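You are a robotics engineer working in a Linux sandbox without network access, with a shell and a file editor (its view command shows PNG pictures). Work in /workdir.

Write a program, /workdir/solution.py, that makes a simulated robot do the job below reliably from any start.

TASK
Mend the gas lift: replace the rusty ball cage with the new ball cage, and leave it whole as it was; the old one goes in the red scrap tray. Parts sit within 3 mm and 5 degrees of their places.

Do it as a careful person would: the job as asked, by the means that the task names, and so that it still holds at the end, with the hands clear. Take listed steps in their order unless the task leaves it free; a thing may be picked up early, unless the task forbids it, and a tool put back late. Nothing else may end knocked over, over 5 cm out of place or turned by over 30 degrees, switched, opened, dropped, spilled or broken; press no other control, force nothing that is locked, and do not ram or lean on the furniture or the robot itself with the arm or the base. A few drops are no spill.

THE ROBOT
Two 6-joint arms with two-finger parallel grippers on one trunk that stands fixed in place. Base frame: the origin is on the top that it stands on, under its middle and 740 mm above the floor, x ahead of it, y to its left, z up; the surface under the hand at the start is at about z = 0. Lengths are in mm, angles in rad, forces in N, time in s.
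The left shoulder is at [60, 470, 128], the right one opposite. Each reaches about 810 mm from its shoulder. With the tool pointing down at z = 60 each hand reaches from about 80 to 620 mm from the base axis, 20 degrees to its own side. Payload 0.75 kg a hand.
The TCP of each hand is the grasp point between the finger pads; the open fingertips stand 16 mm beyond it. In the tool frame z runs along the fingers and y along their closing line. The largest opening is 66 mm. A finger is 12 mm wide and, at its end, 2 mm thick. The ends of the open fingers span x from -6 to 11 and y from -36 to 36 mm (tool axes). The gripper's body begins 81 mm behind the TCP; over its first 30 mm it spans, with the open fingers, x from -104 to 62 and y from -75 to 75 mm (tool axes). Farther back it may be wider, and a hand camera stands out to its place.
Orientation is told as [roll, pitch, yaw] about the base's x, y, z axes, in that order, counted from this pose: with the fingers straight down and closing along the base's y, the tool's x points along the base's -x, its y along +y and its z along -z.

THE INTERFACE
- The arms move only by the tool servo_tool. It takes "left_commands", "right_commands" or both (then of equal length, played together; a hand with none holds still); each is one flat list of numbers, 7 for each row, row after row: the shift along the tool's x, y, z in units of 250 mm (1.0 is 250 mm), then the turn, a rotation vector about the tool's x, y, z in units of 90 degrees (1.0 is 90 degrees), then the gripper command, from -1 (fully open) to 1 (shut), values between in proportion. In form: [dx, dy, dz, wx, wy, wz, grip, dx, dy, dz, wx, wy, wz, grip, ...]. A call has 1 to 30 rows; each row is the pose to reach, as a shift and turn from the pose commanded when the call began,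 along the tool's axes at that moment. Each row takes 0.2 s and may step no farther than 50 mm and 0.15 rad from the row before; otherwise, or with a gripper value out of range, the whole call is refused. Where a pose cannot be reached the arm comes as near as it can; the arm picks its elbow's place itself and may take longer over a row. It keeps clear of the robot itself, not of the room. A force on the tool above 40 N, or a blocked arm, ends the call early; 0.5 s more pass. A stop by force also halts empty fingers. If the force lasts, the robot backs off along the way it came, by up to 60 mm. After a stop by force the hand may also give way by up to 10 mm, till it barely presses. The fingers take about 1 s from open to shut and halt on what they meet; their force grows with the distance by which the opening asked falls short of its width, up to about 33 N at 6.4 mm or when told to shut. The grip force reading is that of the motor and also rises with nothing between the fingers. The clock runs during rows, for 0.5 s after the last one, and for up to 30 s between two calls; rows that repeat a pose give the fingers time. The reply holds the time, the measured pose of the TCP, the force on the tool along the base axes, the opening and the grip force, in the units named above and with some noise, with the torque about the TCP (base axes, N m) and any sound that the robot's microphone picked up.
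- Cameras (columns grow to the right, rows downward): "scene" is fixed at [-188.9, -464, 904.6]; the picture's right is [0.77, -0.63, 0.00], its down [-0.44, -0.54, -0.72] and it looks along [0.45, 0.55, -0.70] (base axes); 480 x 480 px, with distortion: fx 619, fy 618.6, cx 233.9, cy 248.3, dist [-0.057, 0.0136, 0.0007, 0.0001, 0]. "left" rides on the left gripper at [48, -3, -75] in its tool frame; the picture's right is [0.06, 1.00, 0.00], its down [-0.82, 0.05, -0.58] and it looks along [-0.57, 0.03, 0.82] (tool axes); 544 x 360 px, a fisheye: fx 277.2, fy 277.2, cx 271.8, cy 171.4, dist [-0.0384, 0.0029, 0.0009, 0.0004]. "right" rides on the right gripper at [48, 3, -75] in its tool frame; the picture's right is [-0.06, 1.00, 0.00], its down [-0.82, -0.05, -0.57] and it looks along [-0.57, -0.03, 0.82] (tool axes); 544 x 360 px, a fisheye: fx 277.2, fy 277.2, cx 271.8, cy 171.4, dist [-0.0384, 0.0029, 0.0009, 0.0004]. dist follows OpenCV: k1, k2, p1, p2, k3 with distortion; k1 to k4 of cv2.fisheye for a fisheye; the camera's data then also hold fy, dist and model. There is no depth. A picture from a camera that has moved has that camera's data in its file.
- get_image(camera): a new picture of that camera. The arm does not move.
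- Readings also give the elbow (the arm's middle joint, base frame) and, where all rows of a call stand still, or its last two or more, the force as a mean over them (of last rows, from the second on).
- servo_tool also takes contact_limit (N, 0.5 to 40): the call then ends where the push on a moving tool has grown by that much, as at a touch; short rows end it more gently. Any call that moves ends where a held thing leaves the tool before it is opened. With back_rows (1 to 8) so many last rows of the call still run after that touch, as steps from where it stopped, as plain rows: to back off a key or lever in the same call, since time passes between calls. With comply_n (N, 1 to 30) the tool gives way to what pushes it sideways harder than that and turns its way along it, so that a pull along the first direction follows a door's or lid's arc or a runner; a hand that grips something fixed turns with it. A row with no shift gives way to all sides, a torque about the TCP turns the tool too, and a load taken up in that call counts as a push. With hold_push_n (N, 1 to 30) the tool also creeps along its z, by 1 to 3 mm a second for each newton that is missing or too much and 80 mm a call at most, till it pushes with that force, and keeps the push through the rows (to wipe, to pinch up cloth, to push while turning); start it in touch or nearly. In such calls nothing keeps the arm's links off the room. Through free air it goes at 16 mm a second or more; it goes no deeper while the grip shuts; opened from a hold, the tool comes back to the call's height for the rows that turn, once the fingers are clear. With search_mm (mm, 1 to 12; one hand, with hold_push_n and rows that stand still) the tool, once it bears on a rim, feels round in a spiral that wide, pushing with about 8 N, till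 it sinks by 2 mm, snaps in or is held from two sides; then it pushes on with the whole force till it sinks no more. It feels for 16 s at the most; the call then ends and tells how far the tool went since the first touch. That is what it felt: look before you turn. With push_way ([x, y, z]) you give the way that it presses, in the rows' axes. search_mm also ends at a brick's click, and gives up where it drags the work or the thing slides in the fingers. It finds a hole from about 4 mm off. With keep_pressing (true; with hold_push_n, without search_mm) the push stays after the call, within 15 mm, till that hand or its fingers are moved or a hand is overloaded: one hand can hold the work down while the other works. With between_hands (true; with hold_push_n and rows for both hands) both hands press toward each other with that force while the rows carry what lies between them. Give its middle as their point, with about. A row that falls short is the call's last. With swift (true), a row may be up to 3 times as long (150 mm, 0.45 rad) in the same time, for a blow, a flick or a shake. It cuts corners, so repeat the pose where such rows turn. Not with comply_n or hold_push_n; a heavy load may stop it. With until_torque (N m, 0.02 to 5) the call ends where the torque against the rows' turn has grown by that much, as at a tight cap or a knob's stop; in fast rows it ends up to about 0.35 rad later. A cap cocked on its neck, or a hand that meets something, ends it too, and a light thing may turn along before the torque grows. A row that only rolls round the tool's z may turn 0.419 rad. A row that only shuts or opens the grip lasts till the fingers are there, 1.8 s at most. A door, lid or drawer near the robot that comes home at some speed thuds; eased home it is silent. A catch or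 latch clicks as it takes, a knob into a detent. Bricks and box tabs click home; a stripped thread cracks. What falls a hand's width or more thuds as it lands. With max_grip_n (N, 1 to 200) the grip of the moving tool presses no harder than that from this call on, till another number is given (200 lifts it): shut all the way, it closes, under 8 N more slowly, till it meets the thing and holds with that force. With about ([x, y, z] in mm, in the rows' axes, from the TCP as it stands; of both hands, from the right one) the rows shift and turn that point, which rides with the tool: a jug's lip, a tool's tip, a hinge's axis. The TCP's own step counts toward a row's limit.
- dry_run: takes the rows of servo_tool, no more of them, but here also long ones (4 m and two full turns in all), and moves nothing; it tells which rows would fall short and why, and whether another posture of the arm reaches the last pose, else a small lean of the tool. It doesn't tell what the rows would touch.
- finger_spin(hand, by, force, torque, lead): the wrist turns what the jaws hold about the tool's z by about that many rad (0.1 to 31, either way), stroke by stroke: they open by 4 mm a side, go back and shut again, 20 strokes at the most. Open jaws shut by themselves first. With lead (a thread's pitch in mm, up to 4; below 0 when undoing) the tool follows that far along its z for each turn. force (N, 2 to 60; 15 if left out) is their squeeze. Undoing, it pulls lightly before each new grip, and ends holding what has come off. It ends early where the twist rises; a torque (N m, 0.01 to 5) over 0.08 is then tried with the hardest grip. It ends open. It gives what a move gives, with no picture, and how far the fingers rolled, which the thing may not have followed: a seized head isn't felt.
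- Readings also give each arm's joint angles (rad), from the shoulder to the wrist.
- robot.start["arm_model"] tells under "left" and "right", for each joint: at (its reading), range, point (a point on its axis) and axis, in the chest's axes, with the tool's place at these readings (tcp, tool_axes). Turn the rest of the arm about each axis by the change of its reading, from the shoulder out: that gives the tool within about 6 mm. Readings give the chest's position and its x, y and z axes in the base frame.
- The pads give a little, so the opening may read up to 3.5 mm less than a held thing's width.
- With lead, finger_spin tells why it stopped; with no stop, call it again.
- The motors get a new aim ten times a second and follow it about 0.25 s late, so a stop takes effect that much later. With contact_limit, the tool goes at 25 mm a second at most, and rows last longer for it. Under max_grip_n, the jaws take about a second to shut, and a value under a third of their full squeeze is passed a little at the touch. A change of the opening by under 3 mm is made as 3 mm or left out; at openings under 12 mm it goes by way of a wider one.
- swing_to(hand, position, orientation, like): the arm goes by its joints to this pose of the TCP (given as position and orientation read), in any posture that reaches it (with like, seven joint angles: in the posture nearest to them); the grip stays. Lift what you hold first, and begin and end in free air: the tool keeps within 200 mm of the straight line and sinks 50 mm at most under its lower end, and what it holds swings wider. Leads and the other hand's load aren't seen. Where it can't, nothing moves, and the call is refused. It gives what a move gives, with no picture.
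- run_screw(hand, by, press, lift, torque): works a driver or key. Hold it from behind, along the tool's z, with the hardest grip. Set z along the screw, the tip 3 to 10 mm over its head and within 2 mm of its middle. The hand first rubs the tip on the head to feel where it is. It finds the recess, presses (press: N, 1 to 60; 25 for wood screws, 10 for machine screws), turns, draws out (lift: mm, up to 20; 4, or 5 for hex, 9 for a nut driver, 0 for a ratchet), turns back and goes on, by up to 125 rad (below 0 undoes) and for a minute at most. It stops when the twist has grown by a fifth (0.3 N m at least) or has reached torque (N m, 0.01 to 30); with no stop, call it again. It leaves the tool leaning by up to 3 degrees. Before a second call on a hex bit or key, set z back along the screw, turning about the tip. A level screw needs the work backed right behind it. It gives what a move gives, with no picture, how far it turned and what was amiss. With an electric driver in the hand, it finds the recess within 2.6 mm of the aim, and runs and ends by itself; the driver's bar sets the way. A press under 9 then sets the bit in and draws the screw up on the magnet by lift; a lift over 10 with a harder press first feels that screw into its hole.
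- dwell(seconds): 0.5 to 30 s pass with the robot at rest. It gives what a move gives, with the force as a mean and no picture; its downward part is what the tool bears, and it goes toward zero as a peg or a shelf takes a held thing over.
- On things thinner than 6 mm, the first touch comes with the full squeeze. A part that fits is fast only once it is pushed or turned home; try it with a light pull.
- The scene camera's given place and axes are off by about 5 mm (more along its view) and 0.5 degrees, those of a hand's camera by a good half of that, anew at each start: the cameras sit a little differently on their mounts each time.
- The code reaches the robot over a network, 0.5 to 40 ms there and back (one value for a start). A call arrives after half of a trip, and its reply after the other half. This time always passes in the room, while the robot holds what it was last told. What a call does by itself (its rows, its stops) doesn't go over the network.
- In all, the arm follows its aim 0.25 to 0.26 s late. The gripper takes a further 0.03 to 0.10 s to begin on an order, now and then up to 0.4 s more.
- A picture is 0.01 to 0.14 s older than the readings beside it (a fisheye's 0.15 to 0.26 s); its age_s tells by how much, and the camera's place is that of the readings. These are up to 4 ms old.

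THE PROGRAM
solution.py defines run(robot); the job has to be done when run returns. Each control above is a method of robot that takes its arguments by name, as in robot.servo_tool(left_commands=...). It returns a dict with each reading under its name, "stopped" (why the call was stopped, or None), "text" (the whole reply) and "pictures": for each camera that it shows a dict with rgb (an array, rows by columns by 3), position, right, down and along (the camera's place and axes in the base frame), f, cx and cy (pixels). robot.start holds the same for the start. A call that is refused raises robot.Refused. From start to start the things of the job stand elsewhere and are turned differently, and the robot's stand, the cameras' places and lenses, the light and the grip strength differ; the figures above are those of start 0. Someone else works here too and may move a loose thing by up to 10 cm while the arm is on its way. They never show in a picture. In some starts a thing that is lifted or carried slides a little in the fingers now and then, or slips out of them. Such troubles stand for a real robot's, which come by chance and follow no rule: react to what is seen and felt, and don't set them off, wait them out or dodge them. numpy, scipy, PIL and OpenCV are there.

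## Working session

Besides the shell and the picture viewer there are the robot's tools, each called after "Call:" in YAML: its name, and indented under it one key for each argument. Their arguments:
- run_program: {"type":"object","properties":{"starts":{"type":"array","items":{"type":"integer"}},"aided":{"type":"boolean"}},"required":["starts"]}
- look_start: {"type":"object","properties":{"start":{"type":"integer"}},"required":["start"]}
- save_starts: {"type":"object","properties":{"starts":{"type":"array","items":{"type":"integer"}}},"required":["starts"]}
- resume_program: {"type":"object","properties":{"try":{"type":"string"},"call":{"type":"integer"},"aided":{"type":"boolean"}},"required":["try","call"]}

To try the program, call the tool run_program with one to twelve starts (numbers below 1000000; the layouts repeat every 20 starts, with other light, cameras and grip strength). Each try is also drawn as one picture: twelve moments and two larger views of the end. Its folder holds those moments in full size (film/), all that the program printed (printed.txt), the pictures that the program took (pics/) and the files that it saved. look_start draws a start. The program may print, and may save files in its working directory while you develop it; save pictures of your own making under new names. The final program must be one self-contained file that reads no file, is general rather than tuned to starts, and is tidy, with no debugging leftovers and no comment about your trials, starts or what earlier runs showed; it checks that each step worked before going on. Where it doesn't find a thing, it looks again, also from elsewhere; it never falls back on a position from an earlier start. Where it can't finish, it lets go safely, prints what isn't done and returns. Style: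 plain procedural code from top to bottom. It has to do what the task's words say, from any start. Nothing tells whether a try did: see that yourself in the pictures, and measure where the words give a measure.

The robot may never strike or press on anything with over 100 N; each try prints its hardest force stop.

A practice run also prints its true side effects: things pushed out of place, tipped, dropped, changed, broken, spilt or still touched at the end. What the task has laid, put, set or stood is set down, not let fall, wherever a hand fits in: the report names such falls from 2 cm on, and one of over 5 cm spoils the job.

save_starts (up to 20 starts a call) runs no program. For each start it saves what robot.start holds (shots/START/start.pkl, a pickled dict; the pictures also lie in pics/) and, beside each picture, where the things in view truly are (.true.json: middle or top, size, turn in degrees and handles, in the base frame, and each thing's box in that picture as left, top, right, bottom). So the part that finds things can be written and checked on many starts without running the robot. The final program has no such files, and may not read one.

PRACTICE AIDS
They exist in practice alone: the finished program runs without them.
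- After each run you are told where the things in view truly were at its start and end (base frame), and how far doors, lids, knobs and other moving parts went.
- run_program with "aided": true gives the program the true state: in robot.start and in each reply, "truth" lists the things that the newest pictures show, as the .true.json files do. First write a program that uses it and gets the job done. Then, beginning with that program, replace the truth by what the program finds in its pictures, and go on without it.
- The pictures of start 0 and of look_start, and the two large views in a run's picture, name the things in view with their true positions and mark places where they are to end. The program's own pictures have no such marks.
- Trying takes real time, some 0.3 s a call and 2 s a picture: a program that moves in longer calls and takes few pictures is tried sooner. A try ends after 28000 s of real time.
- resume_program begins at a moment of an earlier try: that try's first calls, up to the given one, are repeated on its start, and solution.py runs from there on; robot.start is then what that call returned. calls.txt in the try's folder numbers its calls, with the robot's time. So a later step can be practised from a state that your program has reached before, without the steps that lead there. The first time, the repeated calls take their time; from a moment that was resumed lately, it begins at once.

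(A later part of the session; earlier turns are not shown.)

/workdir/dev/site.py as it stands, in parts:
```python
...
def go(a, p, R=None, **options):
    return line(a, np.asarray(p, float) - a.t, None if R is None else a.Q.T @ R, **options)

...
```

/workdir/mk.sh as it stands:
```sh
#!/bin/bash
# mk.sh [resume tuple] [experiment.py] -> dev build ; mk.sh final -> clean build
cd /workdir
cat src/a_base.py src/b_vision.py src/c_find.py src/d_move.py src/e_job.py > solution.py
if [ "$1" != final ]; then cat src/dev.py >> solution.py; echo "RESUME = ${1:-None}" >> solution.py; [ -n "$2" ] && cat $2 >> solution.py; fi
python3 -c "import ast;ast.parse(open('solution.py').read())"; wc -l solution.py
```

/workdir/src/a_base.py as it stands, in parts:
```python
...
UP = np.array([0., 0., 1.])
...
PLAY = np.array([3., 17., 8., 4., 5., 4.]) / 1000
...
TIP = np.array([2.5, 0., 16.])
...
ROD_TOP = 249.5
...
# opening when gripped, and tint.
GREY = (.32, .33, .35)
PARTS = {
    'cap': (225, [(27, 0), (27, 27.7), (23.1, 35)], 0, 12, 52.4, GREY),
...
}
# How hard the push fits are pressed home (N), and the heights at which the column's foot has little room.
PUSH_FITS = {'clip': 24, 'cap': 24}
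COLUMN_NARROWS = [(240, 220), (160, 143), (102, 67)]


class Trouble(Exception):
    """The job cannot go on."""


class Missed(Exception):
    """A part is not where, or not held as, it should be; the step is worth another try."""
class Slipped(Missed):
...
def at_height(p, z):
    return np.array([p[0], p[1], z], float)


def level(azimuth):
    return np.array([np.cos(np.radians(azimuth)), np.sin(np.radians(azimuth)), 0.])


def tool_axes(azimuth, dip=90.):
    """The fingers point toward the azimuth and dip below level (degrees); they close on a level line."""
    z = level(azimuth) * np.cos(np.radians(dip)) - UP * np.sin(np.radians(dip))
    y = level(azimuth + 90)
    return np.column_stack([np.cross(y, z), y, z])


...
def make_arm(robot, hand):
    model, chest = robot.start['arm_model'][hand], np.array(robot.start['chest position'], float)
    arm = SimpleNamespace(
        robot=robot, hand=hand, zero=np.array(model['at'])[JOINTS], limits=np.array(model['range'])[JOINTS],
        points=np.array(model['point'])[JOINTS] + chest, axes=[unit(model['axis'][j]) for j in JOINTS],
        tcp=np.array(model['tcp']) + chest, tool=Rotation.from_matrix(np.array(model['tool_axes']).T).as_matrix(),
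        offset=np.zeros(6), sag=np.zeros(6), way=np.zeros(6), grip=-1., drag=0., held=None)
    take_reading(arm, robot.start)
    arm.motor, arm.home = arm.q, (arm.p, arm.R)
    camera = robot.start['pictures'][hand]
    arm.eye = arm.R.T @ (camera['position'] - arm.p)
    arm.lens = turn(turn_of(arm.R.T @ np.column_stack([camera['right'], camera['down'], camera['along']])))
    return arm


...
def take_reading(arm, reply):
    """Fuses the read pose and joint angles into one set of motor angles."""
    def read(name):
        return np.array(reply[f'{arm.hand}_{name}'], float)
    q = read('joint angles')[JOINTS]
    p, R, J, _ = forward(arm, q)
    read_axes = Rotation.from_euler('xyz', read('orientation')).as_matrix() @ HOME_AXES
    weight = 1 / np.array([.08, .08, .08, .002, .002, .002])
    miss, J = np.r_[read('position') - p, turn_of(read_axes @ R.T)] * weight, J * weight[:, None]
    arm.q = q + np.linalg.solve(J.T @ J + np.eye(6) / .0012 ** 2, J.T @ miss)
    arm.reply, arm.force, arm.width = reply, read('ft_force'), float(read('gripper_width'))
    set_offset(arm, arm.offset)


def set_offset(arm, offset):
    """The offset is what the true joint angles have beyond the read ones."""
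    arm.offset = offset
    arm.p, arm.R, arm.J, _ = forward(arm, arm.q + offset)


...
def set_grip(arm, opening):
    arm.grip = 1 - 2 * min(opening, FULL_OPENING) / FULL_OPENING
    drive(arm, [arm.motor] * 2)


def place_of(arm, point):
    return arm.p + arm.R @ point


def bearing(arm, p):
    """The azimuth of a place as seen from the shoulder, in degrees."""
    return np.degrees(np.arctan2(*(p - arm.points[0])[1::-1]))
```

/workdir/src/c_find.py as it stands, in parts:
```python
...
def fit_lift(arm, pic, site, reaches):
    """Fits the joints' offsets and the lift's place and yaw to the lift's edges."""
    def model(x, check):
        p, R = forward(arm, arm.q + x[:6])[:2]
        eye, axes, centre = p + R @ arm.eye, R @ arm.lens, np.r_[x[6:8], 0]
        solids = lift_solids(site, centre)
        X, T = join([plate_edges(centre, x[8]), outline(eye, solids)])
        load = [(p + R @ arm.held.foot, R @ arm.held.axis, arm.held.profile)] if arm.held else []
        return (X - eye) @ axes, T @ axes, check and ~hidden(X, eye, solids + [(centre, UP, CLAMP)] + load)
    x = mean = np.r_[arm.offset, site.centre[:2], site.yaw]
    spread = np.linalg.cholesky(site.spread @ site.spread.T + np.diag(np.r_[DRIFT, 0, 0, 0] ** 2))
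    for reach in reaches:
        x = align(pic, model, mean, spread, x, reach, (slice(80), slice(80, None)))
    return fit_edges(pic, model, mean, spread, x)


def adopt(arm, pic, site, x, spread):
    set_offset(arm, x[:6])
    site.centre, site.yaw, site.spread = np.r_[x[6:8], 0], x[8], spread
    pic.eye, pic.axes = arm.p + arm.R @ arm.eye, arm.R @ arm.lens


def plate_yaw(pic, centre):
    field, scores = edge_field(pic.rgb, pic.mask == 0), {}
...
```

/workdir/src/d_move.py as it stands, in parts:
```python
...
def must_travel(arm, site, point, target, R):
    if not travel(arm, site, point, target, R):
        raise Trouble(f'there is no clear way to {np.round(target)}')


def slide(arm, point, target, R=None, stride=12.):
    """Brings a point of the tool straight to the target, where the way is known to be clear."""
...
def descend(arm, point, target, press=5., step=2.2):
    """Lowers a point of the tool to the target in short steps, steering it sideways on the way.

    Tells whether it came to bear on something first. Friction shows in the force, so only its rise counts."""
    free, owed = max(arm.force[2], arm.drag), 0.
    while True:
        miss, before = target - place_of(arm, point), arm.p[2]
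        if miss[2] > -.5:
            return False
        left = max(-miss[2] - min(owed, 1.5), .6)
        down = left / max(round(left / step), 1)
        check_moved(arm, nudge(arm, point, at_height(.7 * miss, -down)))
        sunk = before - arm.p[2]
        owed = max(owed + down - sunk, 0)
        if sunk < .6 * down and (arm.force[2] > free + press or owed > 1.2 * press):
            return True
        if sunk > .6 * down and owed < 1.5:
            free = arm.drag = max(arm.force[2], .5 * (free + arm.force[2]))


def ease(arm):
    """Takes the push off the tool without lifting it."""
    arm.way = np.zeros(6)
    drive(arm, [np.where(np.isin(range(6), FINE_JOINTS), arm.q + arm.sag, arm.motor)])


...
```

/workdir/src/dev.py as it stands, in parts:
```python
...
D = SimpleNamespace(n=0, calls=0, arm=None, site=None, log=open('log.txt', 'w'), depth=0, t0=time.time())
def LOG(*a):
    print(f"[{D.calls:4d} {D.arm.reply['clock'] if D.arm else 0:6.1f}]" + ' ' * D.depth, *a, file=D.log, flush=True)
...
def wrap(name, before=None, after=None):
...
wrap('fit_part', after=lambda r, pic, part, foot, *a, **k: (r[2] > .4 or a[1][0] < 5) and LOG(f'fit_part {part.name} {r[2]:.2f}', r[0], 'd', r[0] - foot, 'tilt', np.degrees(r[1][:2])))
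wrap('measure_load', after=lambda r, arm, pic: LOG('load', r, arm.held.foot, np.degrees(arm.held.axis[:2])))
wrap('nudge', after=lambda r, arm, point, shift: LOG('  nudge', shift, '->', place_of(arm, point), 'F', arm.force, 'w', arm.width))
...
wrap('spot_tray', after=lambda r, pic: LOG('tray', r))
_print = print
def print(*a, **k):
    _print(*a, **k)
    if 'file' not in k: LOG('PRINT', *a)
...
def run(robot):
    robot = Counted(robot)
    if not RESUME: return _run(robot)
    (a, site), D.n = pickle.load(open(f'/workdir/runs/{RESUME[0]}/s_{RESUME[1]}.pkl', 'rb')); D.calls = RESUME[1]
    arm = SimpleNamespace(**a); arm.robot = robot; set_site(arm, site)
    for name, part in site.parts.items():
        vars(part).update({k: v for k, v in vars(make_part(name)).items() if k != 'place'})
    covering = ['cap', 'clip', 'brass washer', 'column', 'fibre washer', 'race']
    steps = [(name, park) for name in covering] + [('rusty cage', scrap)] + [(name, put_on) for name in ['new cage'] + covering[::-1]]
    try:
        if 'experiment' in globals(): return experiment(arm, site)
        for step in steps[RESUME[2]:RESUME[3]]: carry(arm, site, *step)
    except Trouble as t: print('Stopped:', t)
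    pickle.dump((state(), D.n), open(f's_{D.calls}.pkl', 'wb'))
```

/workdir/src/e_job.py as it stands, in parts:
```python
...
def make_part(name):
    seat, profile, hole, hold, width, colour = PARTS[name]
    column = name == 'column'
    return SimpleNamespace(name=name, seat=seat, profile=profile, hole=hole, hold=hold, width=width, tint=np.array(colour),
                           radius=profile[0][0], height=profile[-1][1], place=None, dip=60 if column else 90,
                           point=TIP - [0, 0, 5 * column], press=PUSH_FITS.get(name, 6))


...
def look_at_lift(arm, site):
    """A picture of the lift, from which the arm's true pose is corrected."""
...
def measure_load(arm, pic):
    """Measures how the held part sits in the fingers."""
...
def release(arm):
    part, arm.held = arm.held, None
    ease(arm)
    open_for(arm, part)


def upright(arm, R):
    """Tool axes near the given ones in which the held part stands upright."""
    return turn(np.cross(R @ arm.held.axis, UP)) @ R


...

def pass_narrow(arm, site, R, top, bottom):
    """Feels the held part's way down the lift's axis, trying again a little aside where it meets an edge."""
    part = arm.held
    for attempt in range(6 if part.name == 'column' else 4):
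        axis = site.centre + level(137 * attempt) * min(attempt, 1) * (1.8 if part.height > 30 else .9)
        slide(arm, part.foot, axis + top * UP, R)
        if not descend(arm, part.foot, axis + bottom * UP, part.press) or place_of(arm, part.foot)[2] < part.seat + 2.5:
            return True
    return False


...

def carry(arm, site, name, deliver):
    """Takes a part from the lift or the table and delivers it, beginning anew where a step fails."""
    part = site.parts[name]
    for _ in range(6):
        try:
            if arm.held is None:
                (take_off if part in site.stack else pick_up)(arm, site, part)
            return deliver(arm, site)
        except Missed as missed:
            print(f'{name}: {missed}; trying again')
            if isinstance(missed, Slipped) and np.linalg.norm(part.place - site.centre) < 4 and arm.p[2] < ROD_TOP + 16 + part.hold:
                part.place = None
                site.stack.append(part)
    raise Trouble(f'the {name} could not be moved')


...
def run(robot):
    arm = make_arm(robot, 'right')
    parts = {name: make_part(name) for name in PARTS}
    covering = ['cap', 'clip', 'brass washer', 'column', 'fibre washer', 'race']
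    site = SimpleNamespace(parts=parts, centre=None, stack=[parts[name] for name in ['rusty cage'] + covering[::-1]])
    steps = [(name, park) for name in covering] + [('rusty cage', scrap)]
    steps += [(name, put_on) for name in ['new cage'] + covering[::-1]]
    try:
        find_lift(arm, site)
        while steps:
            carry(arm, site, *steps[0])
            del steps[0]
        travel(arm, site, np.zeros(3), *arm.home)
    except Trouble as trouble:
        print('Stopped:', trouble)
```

```bash
cd /workdir; cat > lg.sh <<'E'
#!/bin/bash
# lg.sh run from to : log between calls, compact
awk -v a=${2:-0} -v b=${3:-99999} '{c=substr($0,2,4)+0; if(c>=a&&c<=b) print}' /workdir/runs/$1/log.txt | sed 's/  */ /g; s/\[ /[/g; s/ sag .*//' | cut -c1-160
E
chmod +x lg.sh; ./lg.sh 022_start0 | grep -v nudge
```

```text
[294 367.9] ===== column put_on real 1
[295 370.0] grip 64 -> 63.6 tip [290.2 -156.6 265.9] F [-0.9 -2.4 -2.4]
[296 373.9] travel True [452.6 -400.0 232.2] miss [0.1 0.1 -2.4] [0.5 0.2 0.1]
[297 373.9] look p031 tip [452.7 -399.9 229.8] w 63.6
[297 373.9] fit_part column 0.84 [473.2 -397.8 -0.6] d [0.2 0.2 -0.6] tilt [-0.1 0.1]
[298 376.4] travel True [473.2 -397.8 189.5] miss [-0.3 0.2 0.7] [0.1 -0.1 0.0]
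[299 376.4] look p032 tip [475.4 -397.2 185.9] w 63.6
[299 376.4] fit_part column 0.77 [475.9 -395.6 0.8] d [1.7 1.1 0.8] tilt [-0.8 -0.6]
[300 379.1] slide [475.9 -395.6 115.0] miss [-0.7 0.3 2.7] F [3.9 -0.3 1.8]
[301 379.1] look p033 tip [477.7 -394.9 113.4] w 63.6
[301 379.1] fit_part column 0.86 [473.2 -397.2 2.9] d [-2.7 -1.6 2.9] tilt [0.2 -0.2]
[301 379.1] descend [475.3 -395.3 117.7] to [473.2 -397.2 107.9] () F [3.9 -0.3 1.8]
[307 383.5] descended False miss [0.1 0.2 0.2]
[308 385.1] grip 0 -> 49.2 tip [476.1 -396.3 103.9] F [1.8 0.1 3.4]
[309 386.8] slide [476.1 -396.3 138.9] miss [-0.9 0.2 -4.1] F [-1.6 -0.5 -8.1]
[310 391.8] travel True [314.1 -309.8 274.5] miss [-1.1 -1.0 0.2] [-0.1 -0.3 0.0]
[311 391.8] look p034 tip [315.3 -306.4 375.6] w 49.2
[311 391.8] fit_lift 0.78 moves tip by [0.2 -0.6 -1.5] off [0.3 -0.2 0.2 -0.8 -1.0 0.6] [290.3 -156.5]
[311 391.8] fit_part column 0.80 [312.3 -313.3 273.2] d [-0.7 -1.7 0.1] tilt [0.8 2.2]
[311 391.8] load None [58.8 -0.6 99.9] [-30.5 0.4]
[312 395.7] slide [290.6 -156.0 269.5] miss [-1.3 2.5 0.6] F [-1.4 -1.5 -7.9]
[313 397.4] slide [290.3 -156.5 240.0] miss [1.2 -0.9 -4.1] F [2.9 3.0 1.4]
[313 397.4] descend [291.5 -157.4 235.9] to [290.3 -156.5 220.0] (6,) F [2.9 3.0 1.4]
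[320 402.5] descended False miss [1.0 -0.0 -0.2]
[321 404.7] slide [290.3 -156.5 160.0] miss [-1.2 -0.1 -2.2] F [2.4 4.9 0.2]
[321 404.7] descend [289.2 -156.6 157.8] to [290.3 -156.5 143.0] (6,) F [2.4 4.9 0.2]
[330 411.2] descended False miss [0.5 0.0 0.2]
[331 413.1] slide [290.3 -156.5 102.0] miss [1.1 -1.1 0.3] F [0.0 0.2 -3.0]
[331 413.1] descend [291.4 -157.6 102.3] to [290.3 -156.5 67.0] (6,) F [0.0 0.2 -3.0]
[347 424.9] descended True miss [1.2 -1.2 6.9]
[348 425.6] ease tip [290.6 -157.0 175.1] F [-0.2 1.1 -3.5]
[349 426.7] grip 64 -> 64.0 tip [290.4 -156.7 175.3] F [-2.2 -1.6 -2.5]
[350 429.5] slide [290.4 -156.7 263.5] miss [0.8 -1.0 5.9] F [-0.4 -1.0 -2.0]
[350 429.5] ===== brass washer put_on real 75
[351 430.6] grip 41.4 -> 41.1 tip [291.1 -157.7 269.7] F [-0.6 -0.9 -1.6]
[352 435.0] travel True [251.5 -350.3 73.1] miss [2.0 0.5 2.0] [0.7 -0.5 -0.4]
[353 435.0] look p035 tip [253.5 -349.8 75.1] w 41.1
[353 435.0] fit_part brass washer 0.92 [270.2 -338.8 -0.7] d [0.4 -0.7 -0.7] tilt [0.1 0.1]
[354 436.6] travel True [270.2 -338.8 33.8] miss [3.6 0.7 2.9] [0.5 -0.5 -0.3]
[355 436.6] look p036 tip [273.8 -338.1 36.7] w 41.1
[355 436.6] fit_part brass washer 0.87 [270.2 -338.9 1.0] d [0.6 -0.5 1.0] tilt [0.0 -0.1]
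[355 436.6] fit_part brass washer 0.40 [298.2 -397.2 -0.4] d [0.9 0.4 -0.4] tilt [0.1 0.1]
[356 438.4] slide [270.2 -338.9 10.0] miss [1.1 0.2 0.4] F [4.3 2.1 0.5]
[356 438.4] descend [271.3 -338.7 10.4] to [270.2 -338.9 -8.0] () F [4.3 2.1 0.5]
[361 442.1] descended True miss [-0.1 -0.5 8.6]
[362 442.8] ease tip [270.1 -339.2 0.7] F [-3.2 -0.5 3.4]
[363 444.3] grip 0 -> 26.3 tip [270.7 -339.9 0.9] F [-1.2 -1.9 -0.4]
[364 446.1] slide [270.7 -339.9 35.9] miss [0.7 1.3 2.1] F [-2.4 -2.2 -3.6]
[365 450.4] travel True [290.3 -156.5 274.5] miss [-2.6 -0.5 -1.5] [0.1 0.1 0.4]
[366 450.4] look p037 tip [287.7 -156.9 273.5] w 26.3
[366 450.4] fit_lift 0.81 moves tip by [-0.7 0.5 2.3] off [0.3 -0.3 -0.1 -0.7 -1.0 0.6] [290.1 -156.7]
[366 450.4] fit_part brass washer 0.57 [287.4 -156.1 275.1] d [0.5 0.3 -0.3] tilt [2.8 2.1]
[366 450.4] load None [2.0 -0.2 16.8] [-3.7 -0.8]
[367 451.9] slide [290.3 -156.5 269.5] miss [1.4 1.4 -4.2] F [0.9 2.7 1.0]
[368 453.2] slide [290.1 -156.7 259.5] miss [1.4 2.7 -6.1] F [4.2 6.5 4.7]
[368 453.2] descend [291.6 -154.0 253.4] to [290.1 -156.7 227.0] (6,) F [4.2 6.5 4.7]
[379 461.2] descended True miss [0.2 0.1 8.0]
[380 461.9] ease tip [289.2 -157.2 235.7] F [-2.2 -4.1 -5.6]
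[381 463.9] grip 41.4 -> 41.8 tip [289.3 -157.3 235.7] F [0.2 -0.3 -0.6]
[382 465.6] slide [289.3 -157.3 263.5] miss [-0.5 -0.8 2.5] F [-3.9 -5.1 -5.2]
[382 465.6] ===== clip put_on real 128
[383 466.8] grip 35 -> 34.8 tip [288.8 -157.9 266.3] F [-4.8 -5.8 -5.5]
[384 471.3] travel True [274.6 -401.1 79.4] miss [1.2 1.1 0.6] [0.5 -0.3 -0.1]
[385 471.3] look p038 tip [275.7 -400.0 80.0] w 34.8
[385 471.3] fit_part clip 0.87 [296.9 -393.9 0.6] d [-0.2 0.2 0.6] tilt [-0.3 -0.1]
[386 473.0] travel True [296.9 -393.9 39.6] miss [1.2 1.2 1.4] [0.2 -0.3 -0.0]
[387 473.0] look p039 tip [298.1 -392.7 41.0] w 34.8
[387 473.0] fit_part clip 0.78 [296.7 -393.8 1.0] d [-0.4 0.0 1.0] tilt [-0.3 -0.2]
[388 474.8] slide [296.7 -393.8 11.5] miss [-0.3 -0.4 -0.3] F [-1.6 0.2 -0.1]
[388 474.8] descend [296.4 -394.2 11.2] to [296.7 -393.8 -8.0] () F [-1.6 0.2 -0.1]
[394 479.2] descended True miss [-0.0 -0.2 10.2]
[395 479.9] ease tip [296.7 -394.0 2.3] F [-1.5 0.6 6.3]
[396 481.2] grip 0 -> 19.6 tip [296.8 -394.0 2.4] F [-0.3 1.0 -0.3]
[397 483.0] slide [296.8 -394.0 37.4] miss [0.8 -0.1 1.0] F [-3.4 0.5 -2.9]
[398 487.5] travel True [290.1 -156.7 274.5] miss [-2.1 -1.4 0.9] [0.1 -0.2 0.1]
[399 487.5] look p040 tip [288.0 -158.1 275.9] w 19.6
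[399 487.5] fit_lift 0.74 moves tip by [0.3 -0.2 -1.8] off [0.3 -0.2 0.1 -0.8 -1.0 0.6] [290.2 -156.6]
[399 487.5] fit_part clip 0.72 [288.6 -157.9 273.1] d [0.3 0.4 -0.4] tilt [1.5 2.2]
[399 487.5] load None [2.0 0.0 16.9] [-2.6 -0.1]
[400 489.0] slide [290.1 -156.7 269.5] miss [1.7 1.7 -7.4] F [3.7 5.1 5.6]
[401 490.4] slide [290.2 -156.6 259.5] miss [0.5 1.9 -4.4] F [1.1 1.9 -0.9]
[401 490.4] descend [290.7 -154.8 255.1] to [290.2 -156.6 232.0] (24,) F [1.1 1.9 -0.9]
[417 501.3] TEXT ['heard: snap']
[422 505.7] descended True miss [0.3 -0.3 5.8]
[423 506.4] ease tip [290.1 -157.2 238.8] F [-5.9 -9.0 7.3]
[424 507.9] grip 35 -> 35.5 tip [290.1 -157.2 238.9] F [-2.5 -2.7 -2.8]
[425 509.7] slide [290.1 -157.2 263.5] miss [0.0 0.2 1.3] F [0.1 -1.5 -3.0]
[425 509.7] ===== cap put_on real 169
[426 511.0] grip 67.4 -> 65.9 tip [290.1 -156.9 264.9] F [0.5 -0.9 -0.6]
[427 515.7] travel True [287.0 -469.7 104.7] miss [0.1 0.7 3.4] [0.4 -0.9 -0.1]
[428 515.7] look p041 tip [287.1 -469.0 108.2] w 65.9
[428 515.7] fit_part cap 0.80 [309.3 -469.8 -1.1] d [1.6 -1.1 -1.1] tilt [-0.3 -0.2]
[429 517.4] travel True [309.3 -469.8 65.0] miss [-0.5 1.3 0.4] [0.2 0.1 0.0]
[430 517.4] look p042 tip [308.8 -468.5 65.4] w 65.9
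[430 517.4] fit_part cap 0.82 [308.3 -469.7 -0.8] d [2.4 -0.5 -0.8] tilt [0.0 -0.1]
[431 519.4] slide [308.3 -469.7 22.0] miss [-0.9 -0.7 -1.8] F [6.0 0.2 -1.0]
[431 519.4] descend [307.3 -470.5 20.2] to [308.3 -469.7 12.0] () F [6.0 0.2 -1.0]
[438 524.5] descended False miss [-0.8 0.4 -0.6]
[439 525.8] grip 0 -> 52.5 tip [307.9 -468.8 11.4] F [4.2 -0.1 2.0]
[440 527.6] slide [307.9 -468.8 46.4] miss [1.7 0.3 1.5] F [-0.9 0.5 -4.0]
[441 533.0] travel True [290.2 -156.6 274.5] miss [-2.1 -1.5 -0.2] [-0.1 -0.4 0.1]
[442 533.0] look p043 tip [288.3 -157.7 285.7] w 52.2
[442 533.0] fit_lift 0.84 moves tip by [0.2 0.2 0.4] off [0.3 -0.2 0.0 -0.7 -1.0 0.6] [290.2 -156.7]
[442 533.0] fit_part cap 0.82 [288.7 -157.3 274.1] d [0.4 0.6 -0.6] tilt [1.1 1.9]
[442 533.0] load None [2.2 0.0 28.0] [-2.4 -0.0]
[443 534.5] slide [290.2 -156.6 269.5] miss [1.4 1.8 -3.7] F [2.5 4.0 3.8]
[444 536.0] slide [290.2 -156.7 243.0] miss [2.3 1.0 -4.2] F [3.7 6.6 4.7]
[444 536.0] descend [292.4 -155.6 238.8] to [290.2 -156.7 219.0] (24,) F [3.7 6.6 4.7]
[455 543.3] TEXT ['heard: snap']
[462 549.1] descended True miss [0.3 0.1 3.2]
[463 550.0] ease tip [290.2 -156.7 234.2] F [-6.7 -9.3 7.5]
[464 552.0] grip 67.4 -> 65.9 tip [290.5 -156.9 234.5] F [-2.5 -3.1 -2.3]
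[465 553.9] slide [290.5 -156.9 274.0] miss [-0.1 0.2 1.9] F [-2.9 -4.8 -5.8]
```

```bash
cd /workdir
./lg.sh 022_start0 402 422 | grep "nudge\|TEXT" | cut -c1-100; ./lg.sh 022_start0 445 462 | grep "nudge\|TEXT"| cut -c1-100; ./lg.sh 022_start0 338 347 | grep nudge | cut -c1-100
```

```text
[402 491.1] nudge [-0.4 -1.3 -2.1] -> [290.5 -155.6 254.2] F [3.3 6.3 3.7] w 19.6
[403 491.9] nudge [-0.2 -0.7 -2.1] -> [290.4 -156.6 252.8] F [4.1 5.6 4.9] w 19.6
[404 492.6] nudge [-0.2 -0.0 -2.1] -> [289.8 -157.1 250.2] F [5.3 4.7 3.7] w 19.6
[405 493.3] nudge [0.3 0.3 -2.1] -> [290.0 -156.5 248.3] F [4.0 6.5 3.5] w 19.6
[406 494.0] nudge [0.1 -0.1 -2.1] -> [290.4 -156.6 245.7] F [4.9 6.3 5.4] w 19.6
[407 494.8] nudge [-0.2 0.0 -2.1] -> [290.3 -156.4 244.9] F [3.9 5.7 4.4] w 19.6
[408 495.5] nudge [-0.1 -0.2 -2.3] -> [289.7 -156.7 240.7] F [4.6 4.3 2.7] w 19.6
[409 496.2] nudge [0.3 0.1 -2.1] -> [290.0 -156.7 240.0] F [5.6 5.8 7.8] w 19.6
[410 496.9] nudge [0.1 0.1 -2.2] -> [290.1 -156.7 239.6] F [5.3 6.7 10.8] w 19.6
[411 497.7] nudge [0.0 0.0 -2.0] -> [290.2 -156.6 239.5] F [4.4 7.2 12.0] w 19.6
[412 498.4] nudge [-0.0 -0.0 -2.0] -> [290.3 -156.9 239.3] F [4.7 7.5 13.6] w 19.6
[413 499.1] nudge [-0.1 0.2 -1.9] -> [290.1 -157.1 239.2] F [5.4 6.1 15.6] w 19.6
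[414 499.9] nudge [0.1 0.3 -1.9] -> [290.1 -157.0 239.1] F [5.6 5.8 16.0] w 19.6
[415 500.6] nudge [0.0 0.2 -1.9] -> [290.1 -156.8 239.0] F [6.1 5.6 17.2] w 19.6
[416 501.3] nudge [0.1 0.1 -1.8] -> [290.1 -156.7 239.0] F [5.2 6.0 19.4] w 19.6
[417 501.3] TEXT ['heard: snap']
[417 502.0] nudge [0.0 0.0 -1.8] -> [290.5 -157.0 238.2] F [5.6 5.4 20.1] w 19.6
[418 502.8] nudge [-0.2 0.2 -2.4] -> [290.6 -157.0 238.3] F [6.3 7.0 22.5] w 19.6
[419 503.5] nudge [-0.3 0.2 -2.4] -> [290.5 -157.0 238.3] F [5.1 6.7 25.0] w 19.6
[420 504.2] nudge [-0.3 0.2 -2.4] -> [290.5 -157.0 238.3] F [6.7 7.0 26.8] w 19.6
[421 504.9] nudge [-0.2 0.3 -2.4] -> [290.5 -157.0 238.2] F [6.0 5.9 27.9] w 19.6
[422 505.7] nudge [-0.2 0.2 -2.3] -> [290.5 -157.0 237.8] F [8.0 6.5 32.9] w 19.6
[445 536.7] nudge [-1.6 -0.7 -2.2] -> [290.2 -156.4 237.1] F [3.7 2.8 1.8] w 52.2
[446 537.5] nudge [-0.0 -0.2 -2.2] -> [289.9 -156.5 234.4] F [4.5 5.7 3.9] w 52.2
[447 538.2] nudge [0.2 -0.1 -2.2] -> [290.6 -155.8 232.9] F [3.8 5.7 4.6] w 52.2
[448 538.9] nudge [-0.3 -0.6 -2.2] -> [290.2 -156.1 231.2] F [2.3 2.5 1.8] w 52.2
[449 539.6] nudge [-0.1 -0.4 -2.2] -> [289.8 -157.6 227.5] F [2.8 6.2 4.5] w 52.2
[450 540.4] nudge [0.2 0.6 -2.1] -> [289.6 -157.2 227.0] F [4.2 4.6 6.4] w 52.2
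[451 541.1] nudge [0.4 0.4 -2.2] -> [289.8 -156.6 226.3] F [4.5 5.3 10.2] w 52.2
[452 541.8] nudge [0.2 -0.1 -1.9] -> [290.2 -156.8 225.5] F [2.4 5.6 12.7] w 52.2
[453 542.5] nudge [-0.0 0.1 -2.5] -> [290.3 -156.7 225.5] F [4.0 5.9 14.0] w 52.2
[454 543.3] nudge [-0.1 0.0 -2.5] -> [290.3 -156.6 225.5] F [4.6 5.5 16.0] w 52.2
[455 543.3] TEXT ['heard: snap']
[455 544.0] nudge [-0.1 -0.1 -2.5] -> [290.0 -156.8 224.8] F [4.5 5.0 17.0] w 52.2
[456 544.7] nudge [0.1 0.1 -2.1] -> [290.0 -156.7 224.8] F [5.5 5.7 19.9] w 52.2
[457 545.5] nudge [0.1 0.0 -2.1] -> [290.0 -156.7 224.8] F [5.5 5.9 21.9] w 52.2
[458 546.2] nudge [0.1 -0.0 -2.1] -> [290.0 -156.6 224.7] F [2.4 4.8 23.4] w 52.2
[459 546.9] nudge [0.1 -0.1 -2.1] -> [290.1 -156.4 224.6] F [2.3 5.0 24.1] w 52.2
[460 547.6] nudge [0.0 -0.2 -2.0] -> [290.3 -156.4 224.4] F [3.7 7.1 27.0] w 52.2
[461 548.4] nudge [-0.1 -0.2 -1.9] -> [290.4 -156.5 222.8] F [3.7 6.9 26.3] w 52.2
[462 549.1] nudge [-0.1 -0.1 -2.3] -> [290.4 -156.6 222.2] F [2.5 7.4 28.8] w 52.2
[338 418.2] nudge [-0.5 0.1 -2.2] -> [291.2 -156.2 89.6] F [6.1 3.4 1.4] w 49.2
[339 419.0] nudge [-0.6 -0.2 -2.1] -> [291.2 -156.3 87.9] F [5.4 4.2 2.1] w 49.2
[340 419.7] nudge [-0.6 -0.1 -2.2] -> [291.5 -156.2 85.6] F [7.9 3.9 1.4] w 49.2
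[341 420.4] nudge [-0.8 -0.2 -2.1] -> [291.9 -156.0 83.5] F [7.6 5.3 1.0] w 49.2
[342 421.1] nudge [-1.1 -0.3 -2.1] -> [292.2 -156.1 81.6] F [9.3 6.1 1.2] w 49.2
[343 421.9] nudge [-1.3 -0.3 -2.2] -> [292.5 -156.0 80.1] F [9.6 5.6 1.8] w 49.2
[344 422.6] nudge [-1.5 -0.3 -2.3] -> [292.2 -156.3 78.0] F [11.3 6.3 1.8] w 48.8
[345 423.3] nudge [-1.4 -0.1 -2.4] -> [291.5 -158.1 75.6] F [10.9 3.5 0.5] w 48.8
[346 424.1] nudge [-0.8 1.1 -2.4] -> [290.8 -158.5 74.0] F [11.4 1.2 4.9] w 48.1
[347 424.9] nudge [-0.3 1.4 -1.8] -> [291.5 -157.6 73.9] F [10.8 -1.5 8.4] w 48.1
```

```bash
cd /workdir; python3 - <<'E'
s=open('/workdir/src/a_base.py').read()
a=s.index("# How hard the push fits"); b=s.index("class Trouble")
s=s[:a]+'''PUSH_FITS = ('clip', 'cap')

# Where the column has little room: its foot's height before and after, and the height of the point to keep on the axis.
COLUMN_NARROWS = [(241, 220, 0), (161, 143, 0), (102, 66, 105)]


'''+s[b:]
s=s.replace("(.32, .33, .35)\nPARTS","(.32, .33, .35)\nPARTS").replace("}\n\nPUSH_FITS","}\nPUSH_FITS").replace("}\n\n\nPUSH_FITS","}\nPUSH_FITS")
s=s.replace("grip=-1., drag=0., held=None)","grip=-1., drag=0., held=None, snapped=False)")
s=s.replace("    set_offset(arm, arm.offset)\n","    arm.snapped |= 'snap' in reply['text']\n    set_offset(arm, arm.offset)\n")
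open('/workdir/src/a_base.py','w').write(s)

s=open('/workdir/src/d_move.py').read()
s=s.replace("""    free, owed = max(arm.force[2], arm.drag), 0.
""","""    free, owed, arm.snapped = max(arm.force[2], arm.drag), 0., False
""")
s=s.replace("        if sunk < .6 * down and (arm.force","        if arm.snapped or sunk < .6 * down and (arm.force")
s=s.replace("Tells whether it came to bear on something first.","Tells whether it came to bear on something, or snapped in, first.")
open('/workdir/src/d_move.py','w').write(s)

s=open('/workdir/src/c_find.py').read()
s=s.replace("x = mean = np.r_[arm.offset, site.centre[:2], site.yaw]","x = mean = np.r_[site.offset, site.centre[:2], site.yaw]")
s=s.replace('''def adopt(arm, pic, site, x, spread):
    set_offset(arm, x[:6])
    site.centre, site.yaw, site.spread = np.r_[x[6:8], 0], x[8], spread
''','''def adopt(arm, pic, site, x, spread):
    """Takes over a fit of the lift. The offsets change with the posture, so only those of the upright hand are kept."""
    set_offset(arm, x[:6])
    site.centre = np.r_[x[6:8], 0]
    if arm.R[2, 2] < -.97:
        site.offset, site.yaw, site.spread = x[:6], x[8], spread
''')
open('/workdir/src/c_find.py','w').write(s)

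s=open('/workdir/src/e_job.py').read()
s=s.replace(", press=PUSH_FITS.get(name, 6))",")")
s=s.replace("centre=None, stack=","centre=None, offset=arm.offset, stack=")
a=s.index("def pass_narrow("); b=s.index("def carry")
s=s[:a]+'''def pass_narrow(arm, site, R, top, bottom, height):
    """Feels the held part's way down the lift's axis, trying again a little aside where it meets an edge."""
    part = arm.held
    point = part.foot + height * part.axis
    for attempt in range(6 if part.name == 'column' else 4):
        axis = site.centre + height * UP + level(137 * attempt) * min(attempt, 1) * (1.8 if part.height > 30 else .9)
        if attempt or part.name == 'column':
            slide(arm, point, axis + top * UP, R)
        if not descend(arm, point, axis + bottom * UP, 6) or place_of(arm, part.foot)[2] < part.seat + 4.5:
            return True
    return False


def press_home(arm, site, part):
    """Presses on a push fit from above with the fingertips till it snaps in."""
    set_grip(arm, 12)
    top = site.centre + (part.seat + part.height) * UP
    descend(arm, TIP, top - 15 * UP, 31)
    if not arm.snapped:
        print(f'The {part.name} was pressed hard but not heard to snap in.')
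    ease(arm)
    slide(arm, TIP, top + 16 * UP)


def put_on(arm, site):
    """Lowers the held part to its seat on the lift, presses it home if it is a push fit, and lets go."""
    part, azimuth = arm.held, bearing(arm, site.centre)
    R, above = tool_axes(azimuth, part.dip), at_height(site.centre, ROD_TOP + 22)
    column = part.name == 'column'
    must_travel(arm, site, part.foot, above - 110 * column * (level(azimuth) + level(azimuth + 90)), R)
    measure_load(arm, look_at_lift(arm, site))
    if column:
        R = upright(arm, R)
        slide(arm, part.foot, above, R)
    if not all(pass_narrow(arm, site, R, *narrow) for narrow in (COLUMN_NARROWS if column else [(ROD_TOP + 9, part.seat - 7, 0)])):
        slide(arm, part.foot, above, R)
        raise Missed('it does not go down to its seat')
    if part.name in PUSH_FITS and not arm.snapped:
        descend(arm, part.foot, at_height(site.centre, part.seat - 3), 14)
    release(arm)
    site.stack.append(part)
    slide(arm, TIP, at_height(place_of(arm, TIP), max(ROD_TOP, part.seat + part.height) + 14))
    if part.name in PUSH_FITS and not arm.snapped:
        press_home(arm, site, part)


'''+s[b:]
open('/workdir/src/e_job.py','w').write(s)
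s=open('/workdir/src/dev.py').read()
s=s.replace("_print = print","""FL = open('follow.txt', 'w')
def before_follow(arm, path): D.f = (arm.q.copy(), arm.sag.copy(), np.clip(np.diff([arm.q] + path, axis=0) / .0005, -1, 1)[-1], path[-1], len(path), arm.held.name if arm.held else '', getattr(arm, 'play', PLAY).copy())
wrap('follow', before=before_follow, after=lambda r, arm, path: (FL.write(repr((D.calls, r, D.f[4], D.f[5], [x.tolist() for x in (*D.f[:4], arm.q, D.f[6])])) + '\\n'), FL.flush()))
_print = print""")
s=s.replace("LOG('load', r, arm.held.foot","LOG('load', arm.held.name, arm.held.foot")
s=s.replace("    arm = SimpleNamespace(**a);","    a.setdefault('snapped', False); vars(site).setdefault('offset', a['offset'])\n    arm = SimpleNamespace(**a);")
open('/workdir/src/dev.py','w').write(s)
E
sed -n '/^PARTS/,/^class Trouble/p' src/a_base.py | tail -12; ./mk.sh
```

```text
    'fibre washer': (226, [(11.9, .1), (11.9, 3.4)], 4.6, 1.2, 22.7, (.59, .21, .2)),
    'race': (222, [(12.8, .2), (12.8, 3.8)], 4.6, 0, 24.4, GREY),
    'rusty cage': (216, [(11.6, .7), (11.6, 5.3)], 4.6, 2, 22.4, (.48, .31, .21)),
    'new cage': (216, [(11.6, .7), (11.6, 5.3)], 4.6, 1, 22.4, GREY),
}
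PUSH_FITS = ('clip', 'cap')

# Where the column has little room: its foot's height before and after, and the height of the point to keep on the axis.
COLUMN_NARROWS = [(241, 220, 0), (161, 143, 0), (102, 66, 105)]


class Trouble(Exception):
1054 solution.py
```

Call:
run_program:
  starts: [1,2,5,9]
  aided: true

```text
start 1: the program ran to its end; ended at 208 s after 174 calls; force stops 0; side effects: none; picture: runs/023_start1/film.png
truly, at the start (base frame, mm): new ball cage middle [238.0, 12.0, 22.0], turned -90.0 degrees; outer column middle [358.0, -157.0, 153.0], turned -90.0 degrees; column end cap middle [358.0, -157.0, 243.0], turned -90.0 degrees; red scrap tray top [366.0, -19.0, 4.0], turned -95.0 degrees; arm pad middle [413.0, 378.0, 37.0], turned -90.0 degrees; pad plate middle [491.0, 378.0, 21.0], turned -90.0 degrees; height trigger middle [298.0, 738.0, 31.0], turned -90.0 degrees; armrest column middle [438.0, 764.0, 105.0], turned -90.0 degrees; armrest leaflet middle [637.0, 533.0, 133.0], turned -90.0 degrees; post collar middle [363.0, 778.0, 24.0], turned -90.0 degrees
truly, at the end (base frame, mm): rubber bumper middle [358.0, -157.0, 206.0], turned -90.0 degrees; bearing race middle [358.0, -157.0, 214.0], turned -90.0 degrees; new ball cage middle [238.0, 12.0, 22.0], turned -90.0 degrees; bearing race middle [358.0, -157.0, 224.0], turned -90.0 degrees; outer column middle [473.0, -394.0, 80.0], turned -126.0 degrees; brass washer middle [272.0, -334.0, 2.0], turned -104.0 degrees; retaining clip middle [300.0, -391.0, 5.0], turned -118.0 degrees; column end cap middle [310.0, -468.0, 18.0], turned -135.0 degrees; rusty ball cage middle [358.0, -157.0, 219.0], turned -90.0 degrees; red scrap tray top [366.0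, -19.0, 4.0], turned -95.0 degrees; scrap tray middle [366.0, -19.0, 14.0], turned -95.0 degrees; arm pad middle [413.0, 378.0, 37.0], turned -90.0 degrees; gas lift leaflet middle [611.0, 3.0, 133.0], turned -92.0 degrees; pad plate middle [491.0, 378.0, 21.0], turned -90.0 degrees; height trigger middle [298.0, 738.0, 31.0], turned -90.0 degrees; armrest column middle [438.0, 764.0, 105.0], turned -90.0 degrees
fibre washer: the fingers shut to 7.8 mm, not on it; trying again
fibre washer: the fingers shut to 7.8 mm, not on it; trying again
fibre washer: the fingers shut to 7.8 mm, not on it; trying again
fibre washer: the fingers shut to 7.8 mm, not on it; trying again
fibre washer: the fingers shut to 7.8 mm, not on it; trying again
fibre washer: the fingers shut to 7.8 mm, not on it; trying again
Stopped: the fibre washer could not be moved

start 2: the program ran to its end; ended at 275 s after 200 calls; force stops 0; side effects: lift cage old was dropped, not set down; picture: runs/023_start2/film.png
truly, at the start (base frame, mm): new ball cage middle [167.0, 83.0, 22.0], turned -90.0 degrees; outer column middle [287.0, -87.0, 153.0], turned -90.0 degrees; column end cap middle [287.0, -86.0, 243.0], turned -90.0 degrees; red scrap tray top [287.0, 102.0, 4.0], turned -59.0 degrees; arm pad middle [342.0, 449.0, 37.0], turned -90.0 degrees; pad plate middle [420.0, 449.0, 21.0], turned -90.0 degrees; armrest leaflet middle [566.0, 604.0, 133.0], turned -90.0 degrees; armrest column middle [367.0, 835.0, 105.0], turned -90.0 degrees
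truly, at the end (base frame, mm): rubber bumper middle [287.0, -86.0, 206.0], turned -90.0 degrees; bearing race middle [287.0, -86.0, 214.0], turned -90.0 degrees; new ball cage middle [167.0, 83.0, 22.0], turned -90.0 degrees; bearing race middle [174.0, -251.0, 2.0], turned -92.0 degrees; fibre washer middle [224.0, -284.0, 2.0], turned -97.0 degrees; outer column middle [469.0, -397.0, 80.0], turned -137.0 degrees; brass washer middle [267.0, -339.0, 2.0], turned -118.0 degrees; retaining clip middle [293.0, -394.0, 5.0], turned -139.0 degrees; column end cap middle [305.0, -470.0, 18.0], turned -141.0 degrees; rusty ball cage middle [193.0, -176.0, 3.0], turned -65.0 degrees; red scrap tray top [287.0, 102.0, 4.0], turned -59.0 degrees; arm pad middle [342.0, 449.0, 37.0], turned -90.0 degrees; pad plate middle [420.0, 449.0, 21.0], turned -90.0 degrees; armrest leaflet middle [566.0, 604.0, 133.0], turned -90.0 degrees; scrap tray middle [287.0, 102.0, 14.0], turned -59.0 degrees; armrest column middle [367.0, 835.0, 105.0], turned -90.0 degrees
brass washer: the fingers shut to 24.9 mm, not on it; trying again
rusty cage: it slipped out of the fingers; trying again
Stopped: the rusty cage was not found within reach

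start 5: the program ran to its end; ended at 304 s after 248 calls; force stops 0; side effects: none; picture: runs/023_start5/film.png
truly, at the start (base frame, mm): new ball cage middle [132.0, 47.0, 22.0], turned -90.0 degrees; outer column middle [252.0, -122.0, 153.0], turned -90.0 degrees; column end cap middle [252.0, -122.0, 243.0], turned -90.0 degrees; red scrap tray top [238.0, 99.0, 4.0], turned -76.0 degrees; arm pad middle [307.0, 413.0, 37.0], turned -90.0 degrees; pad plate middle [385.0, 413.0, 21.0], turned -90.0 degrees; armrest leaflet middle [531.0, 568.0, 133.0], turned -90.0 degrees; armrest column middle [332.0, 799.0, 105.0], turned -90.0 degrees; height trigger middle [192.0, 773.0, 31.0], turned -90.0 degrees
truly, at the end (base frame, mm): rubber bumper middle [252.0, -122.0, 206.0], turned -90.0 degrees; new ball cage middle [132.0, 47.0, 22.0], turned -90.0 degrees; bearing race middle [252.0, -122.0, 224.0], turned -95.0 degrees; outer column middle [473.0, -405.0, 80.0], turned -142.0 degrees; brass washer middle [273.0, -344.0, 2.0], turned -127.0 degrees; retaining clip middle [296.0, -399.0, 5.0], turned -138.0 degrees; column end cap middle [308.0, -477.0, 18.0], turned -153.0 degrees; red scrap tray top [238.0, 99.0, 4.0], turned -76.0 degrees; arm pad middle [307.0, 413.0, 37.0], turned -90.0 degrees; pad plate middle [385.0, 413.0, 21.0], turned -90.0 degrees; armrest leaflet middle [531.0, 568.0, 133.0], turned -90.0 degrees; armrest column middle [332.0, 799.0, 105.0], turned -90.0 degrees; height trigger middle [192.0, 773.0, 31.0], turned -90.0 degrees
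brass washer: the fingers shut to 24.9 mm, not on it; trying again
brass washer: the fingers shut to 24.9 mm, not on it; trying again
brass washer: the fingers shut to 24.9 mm, not on it; trying again
brass washer: the fingers shut to 24.9 mm, not on it; trying again
fibre washer: the fingers shut to 7.6 mm, not on it; trying again
fibre washer: it slipped out of the fingers; trying again
fibre washer: the fingers shut to 7.6 mm, not on it; trying again
fibre washer: the fingers shut to 7.6 mm, not on it; trying again
fibre washer: it slipped out of the fingers; trying again
Stopped: the fibre washer was not found within reach

start 9: the program ran to its end; ended at 137 s after 122 calls; force stops 0; side effects: none; picture: runs/023_start9/film.png
truly, at the start (base frame, mm): new ball cage middle [96.0, 83.0, 22.0], turned -90.0 degrees; outer column middle [217.0, -87.0, 153.0], turned -90.0 degrees; column end cap middle [216.0, -86.0, 243.0], turned -90.0 degrees; red scrap tray top [208.0, 113.0, 4.0], turned -61.0 degrees; arm pad middle [271.0, 449.0, 37.0], turned -90.0 degrees; pad plate middle [349.0, 449.0, 21.0], turned -90.0 degrees; armrest leaflet middle [495.0, 604.0, 133.0], turned -90.0 degrees; armrest column middle [296.0, 835.0, 105.0], turned -90.0 degrees
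truly, at the end (base frame, mm): new ball cage middle [96.0, 83.0, 22.0], turned -90.0 degrees; outer column middle [217.0, -87.0, 153.0], turned -90.0 degrees; brass washer middle [216.0, -86.0, 235.0], turned -94.0 degrees; retaining clip middle [296.0, -396.0, 5.0], turned -141.0 degrees; column end cap middle [306.0, -475.0, 18.0], turned -159.0 degrees; red scrap tray top [208.0, 113.0, 4.0], turned -61.0 degrees; arm pad middle [271.0, 449.0, 37.0], turned -90.0 degrees; pad plate middle [349.0, 449.0, 21.0], turned -90.0 degrees; scrap tray middle [208.0, 113.0, 14.0], turned -61.0 degrees; armrest leaflet middle [495.0, 604.0, 133.0], turned -90.0 degrees; gas lift leaflet middle [452.0, 82.0, 133.0], turned -83.0 degrees; armrest column middle [296.0, 835.0, 105.0], turned -90.0 degrees
brass washer: the fingers shut to 25.1 mm, not on it; trying again
brass washer: the fingers shut to 24.9 mm, not on it; trying again
brass washer: the fingers shut to 25.1 mm, not on it; trying again
brass washer: the fingers shut to 25.1 mm, not on it; trying again
brass washer: the fingers shut to 24.9 mm, not on it; trying again
brass washer: the fingers shut to 25.1 mm, not on it; trying again
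Stopped: the brass washer could not be moved
```

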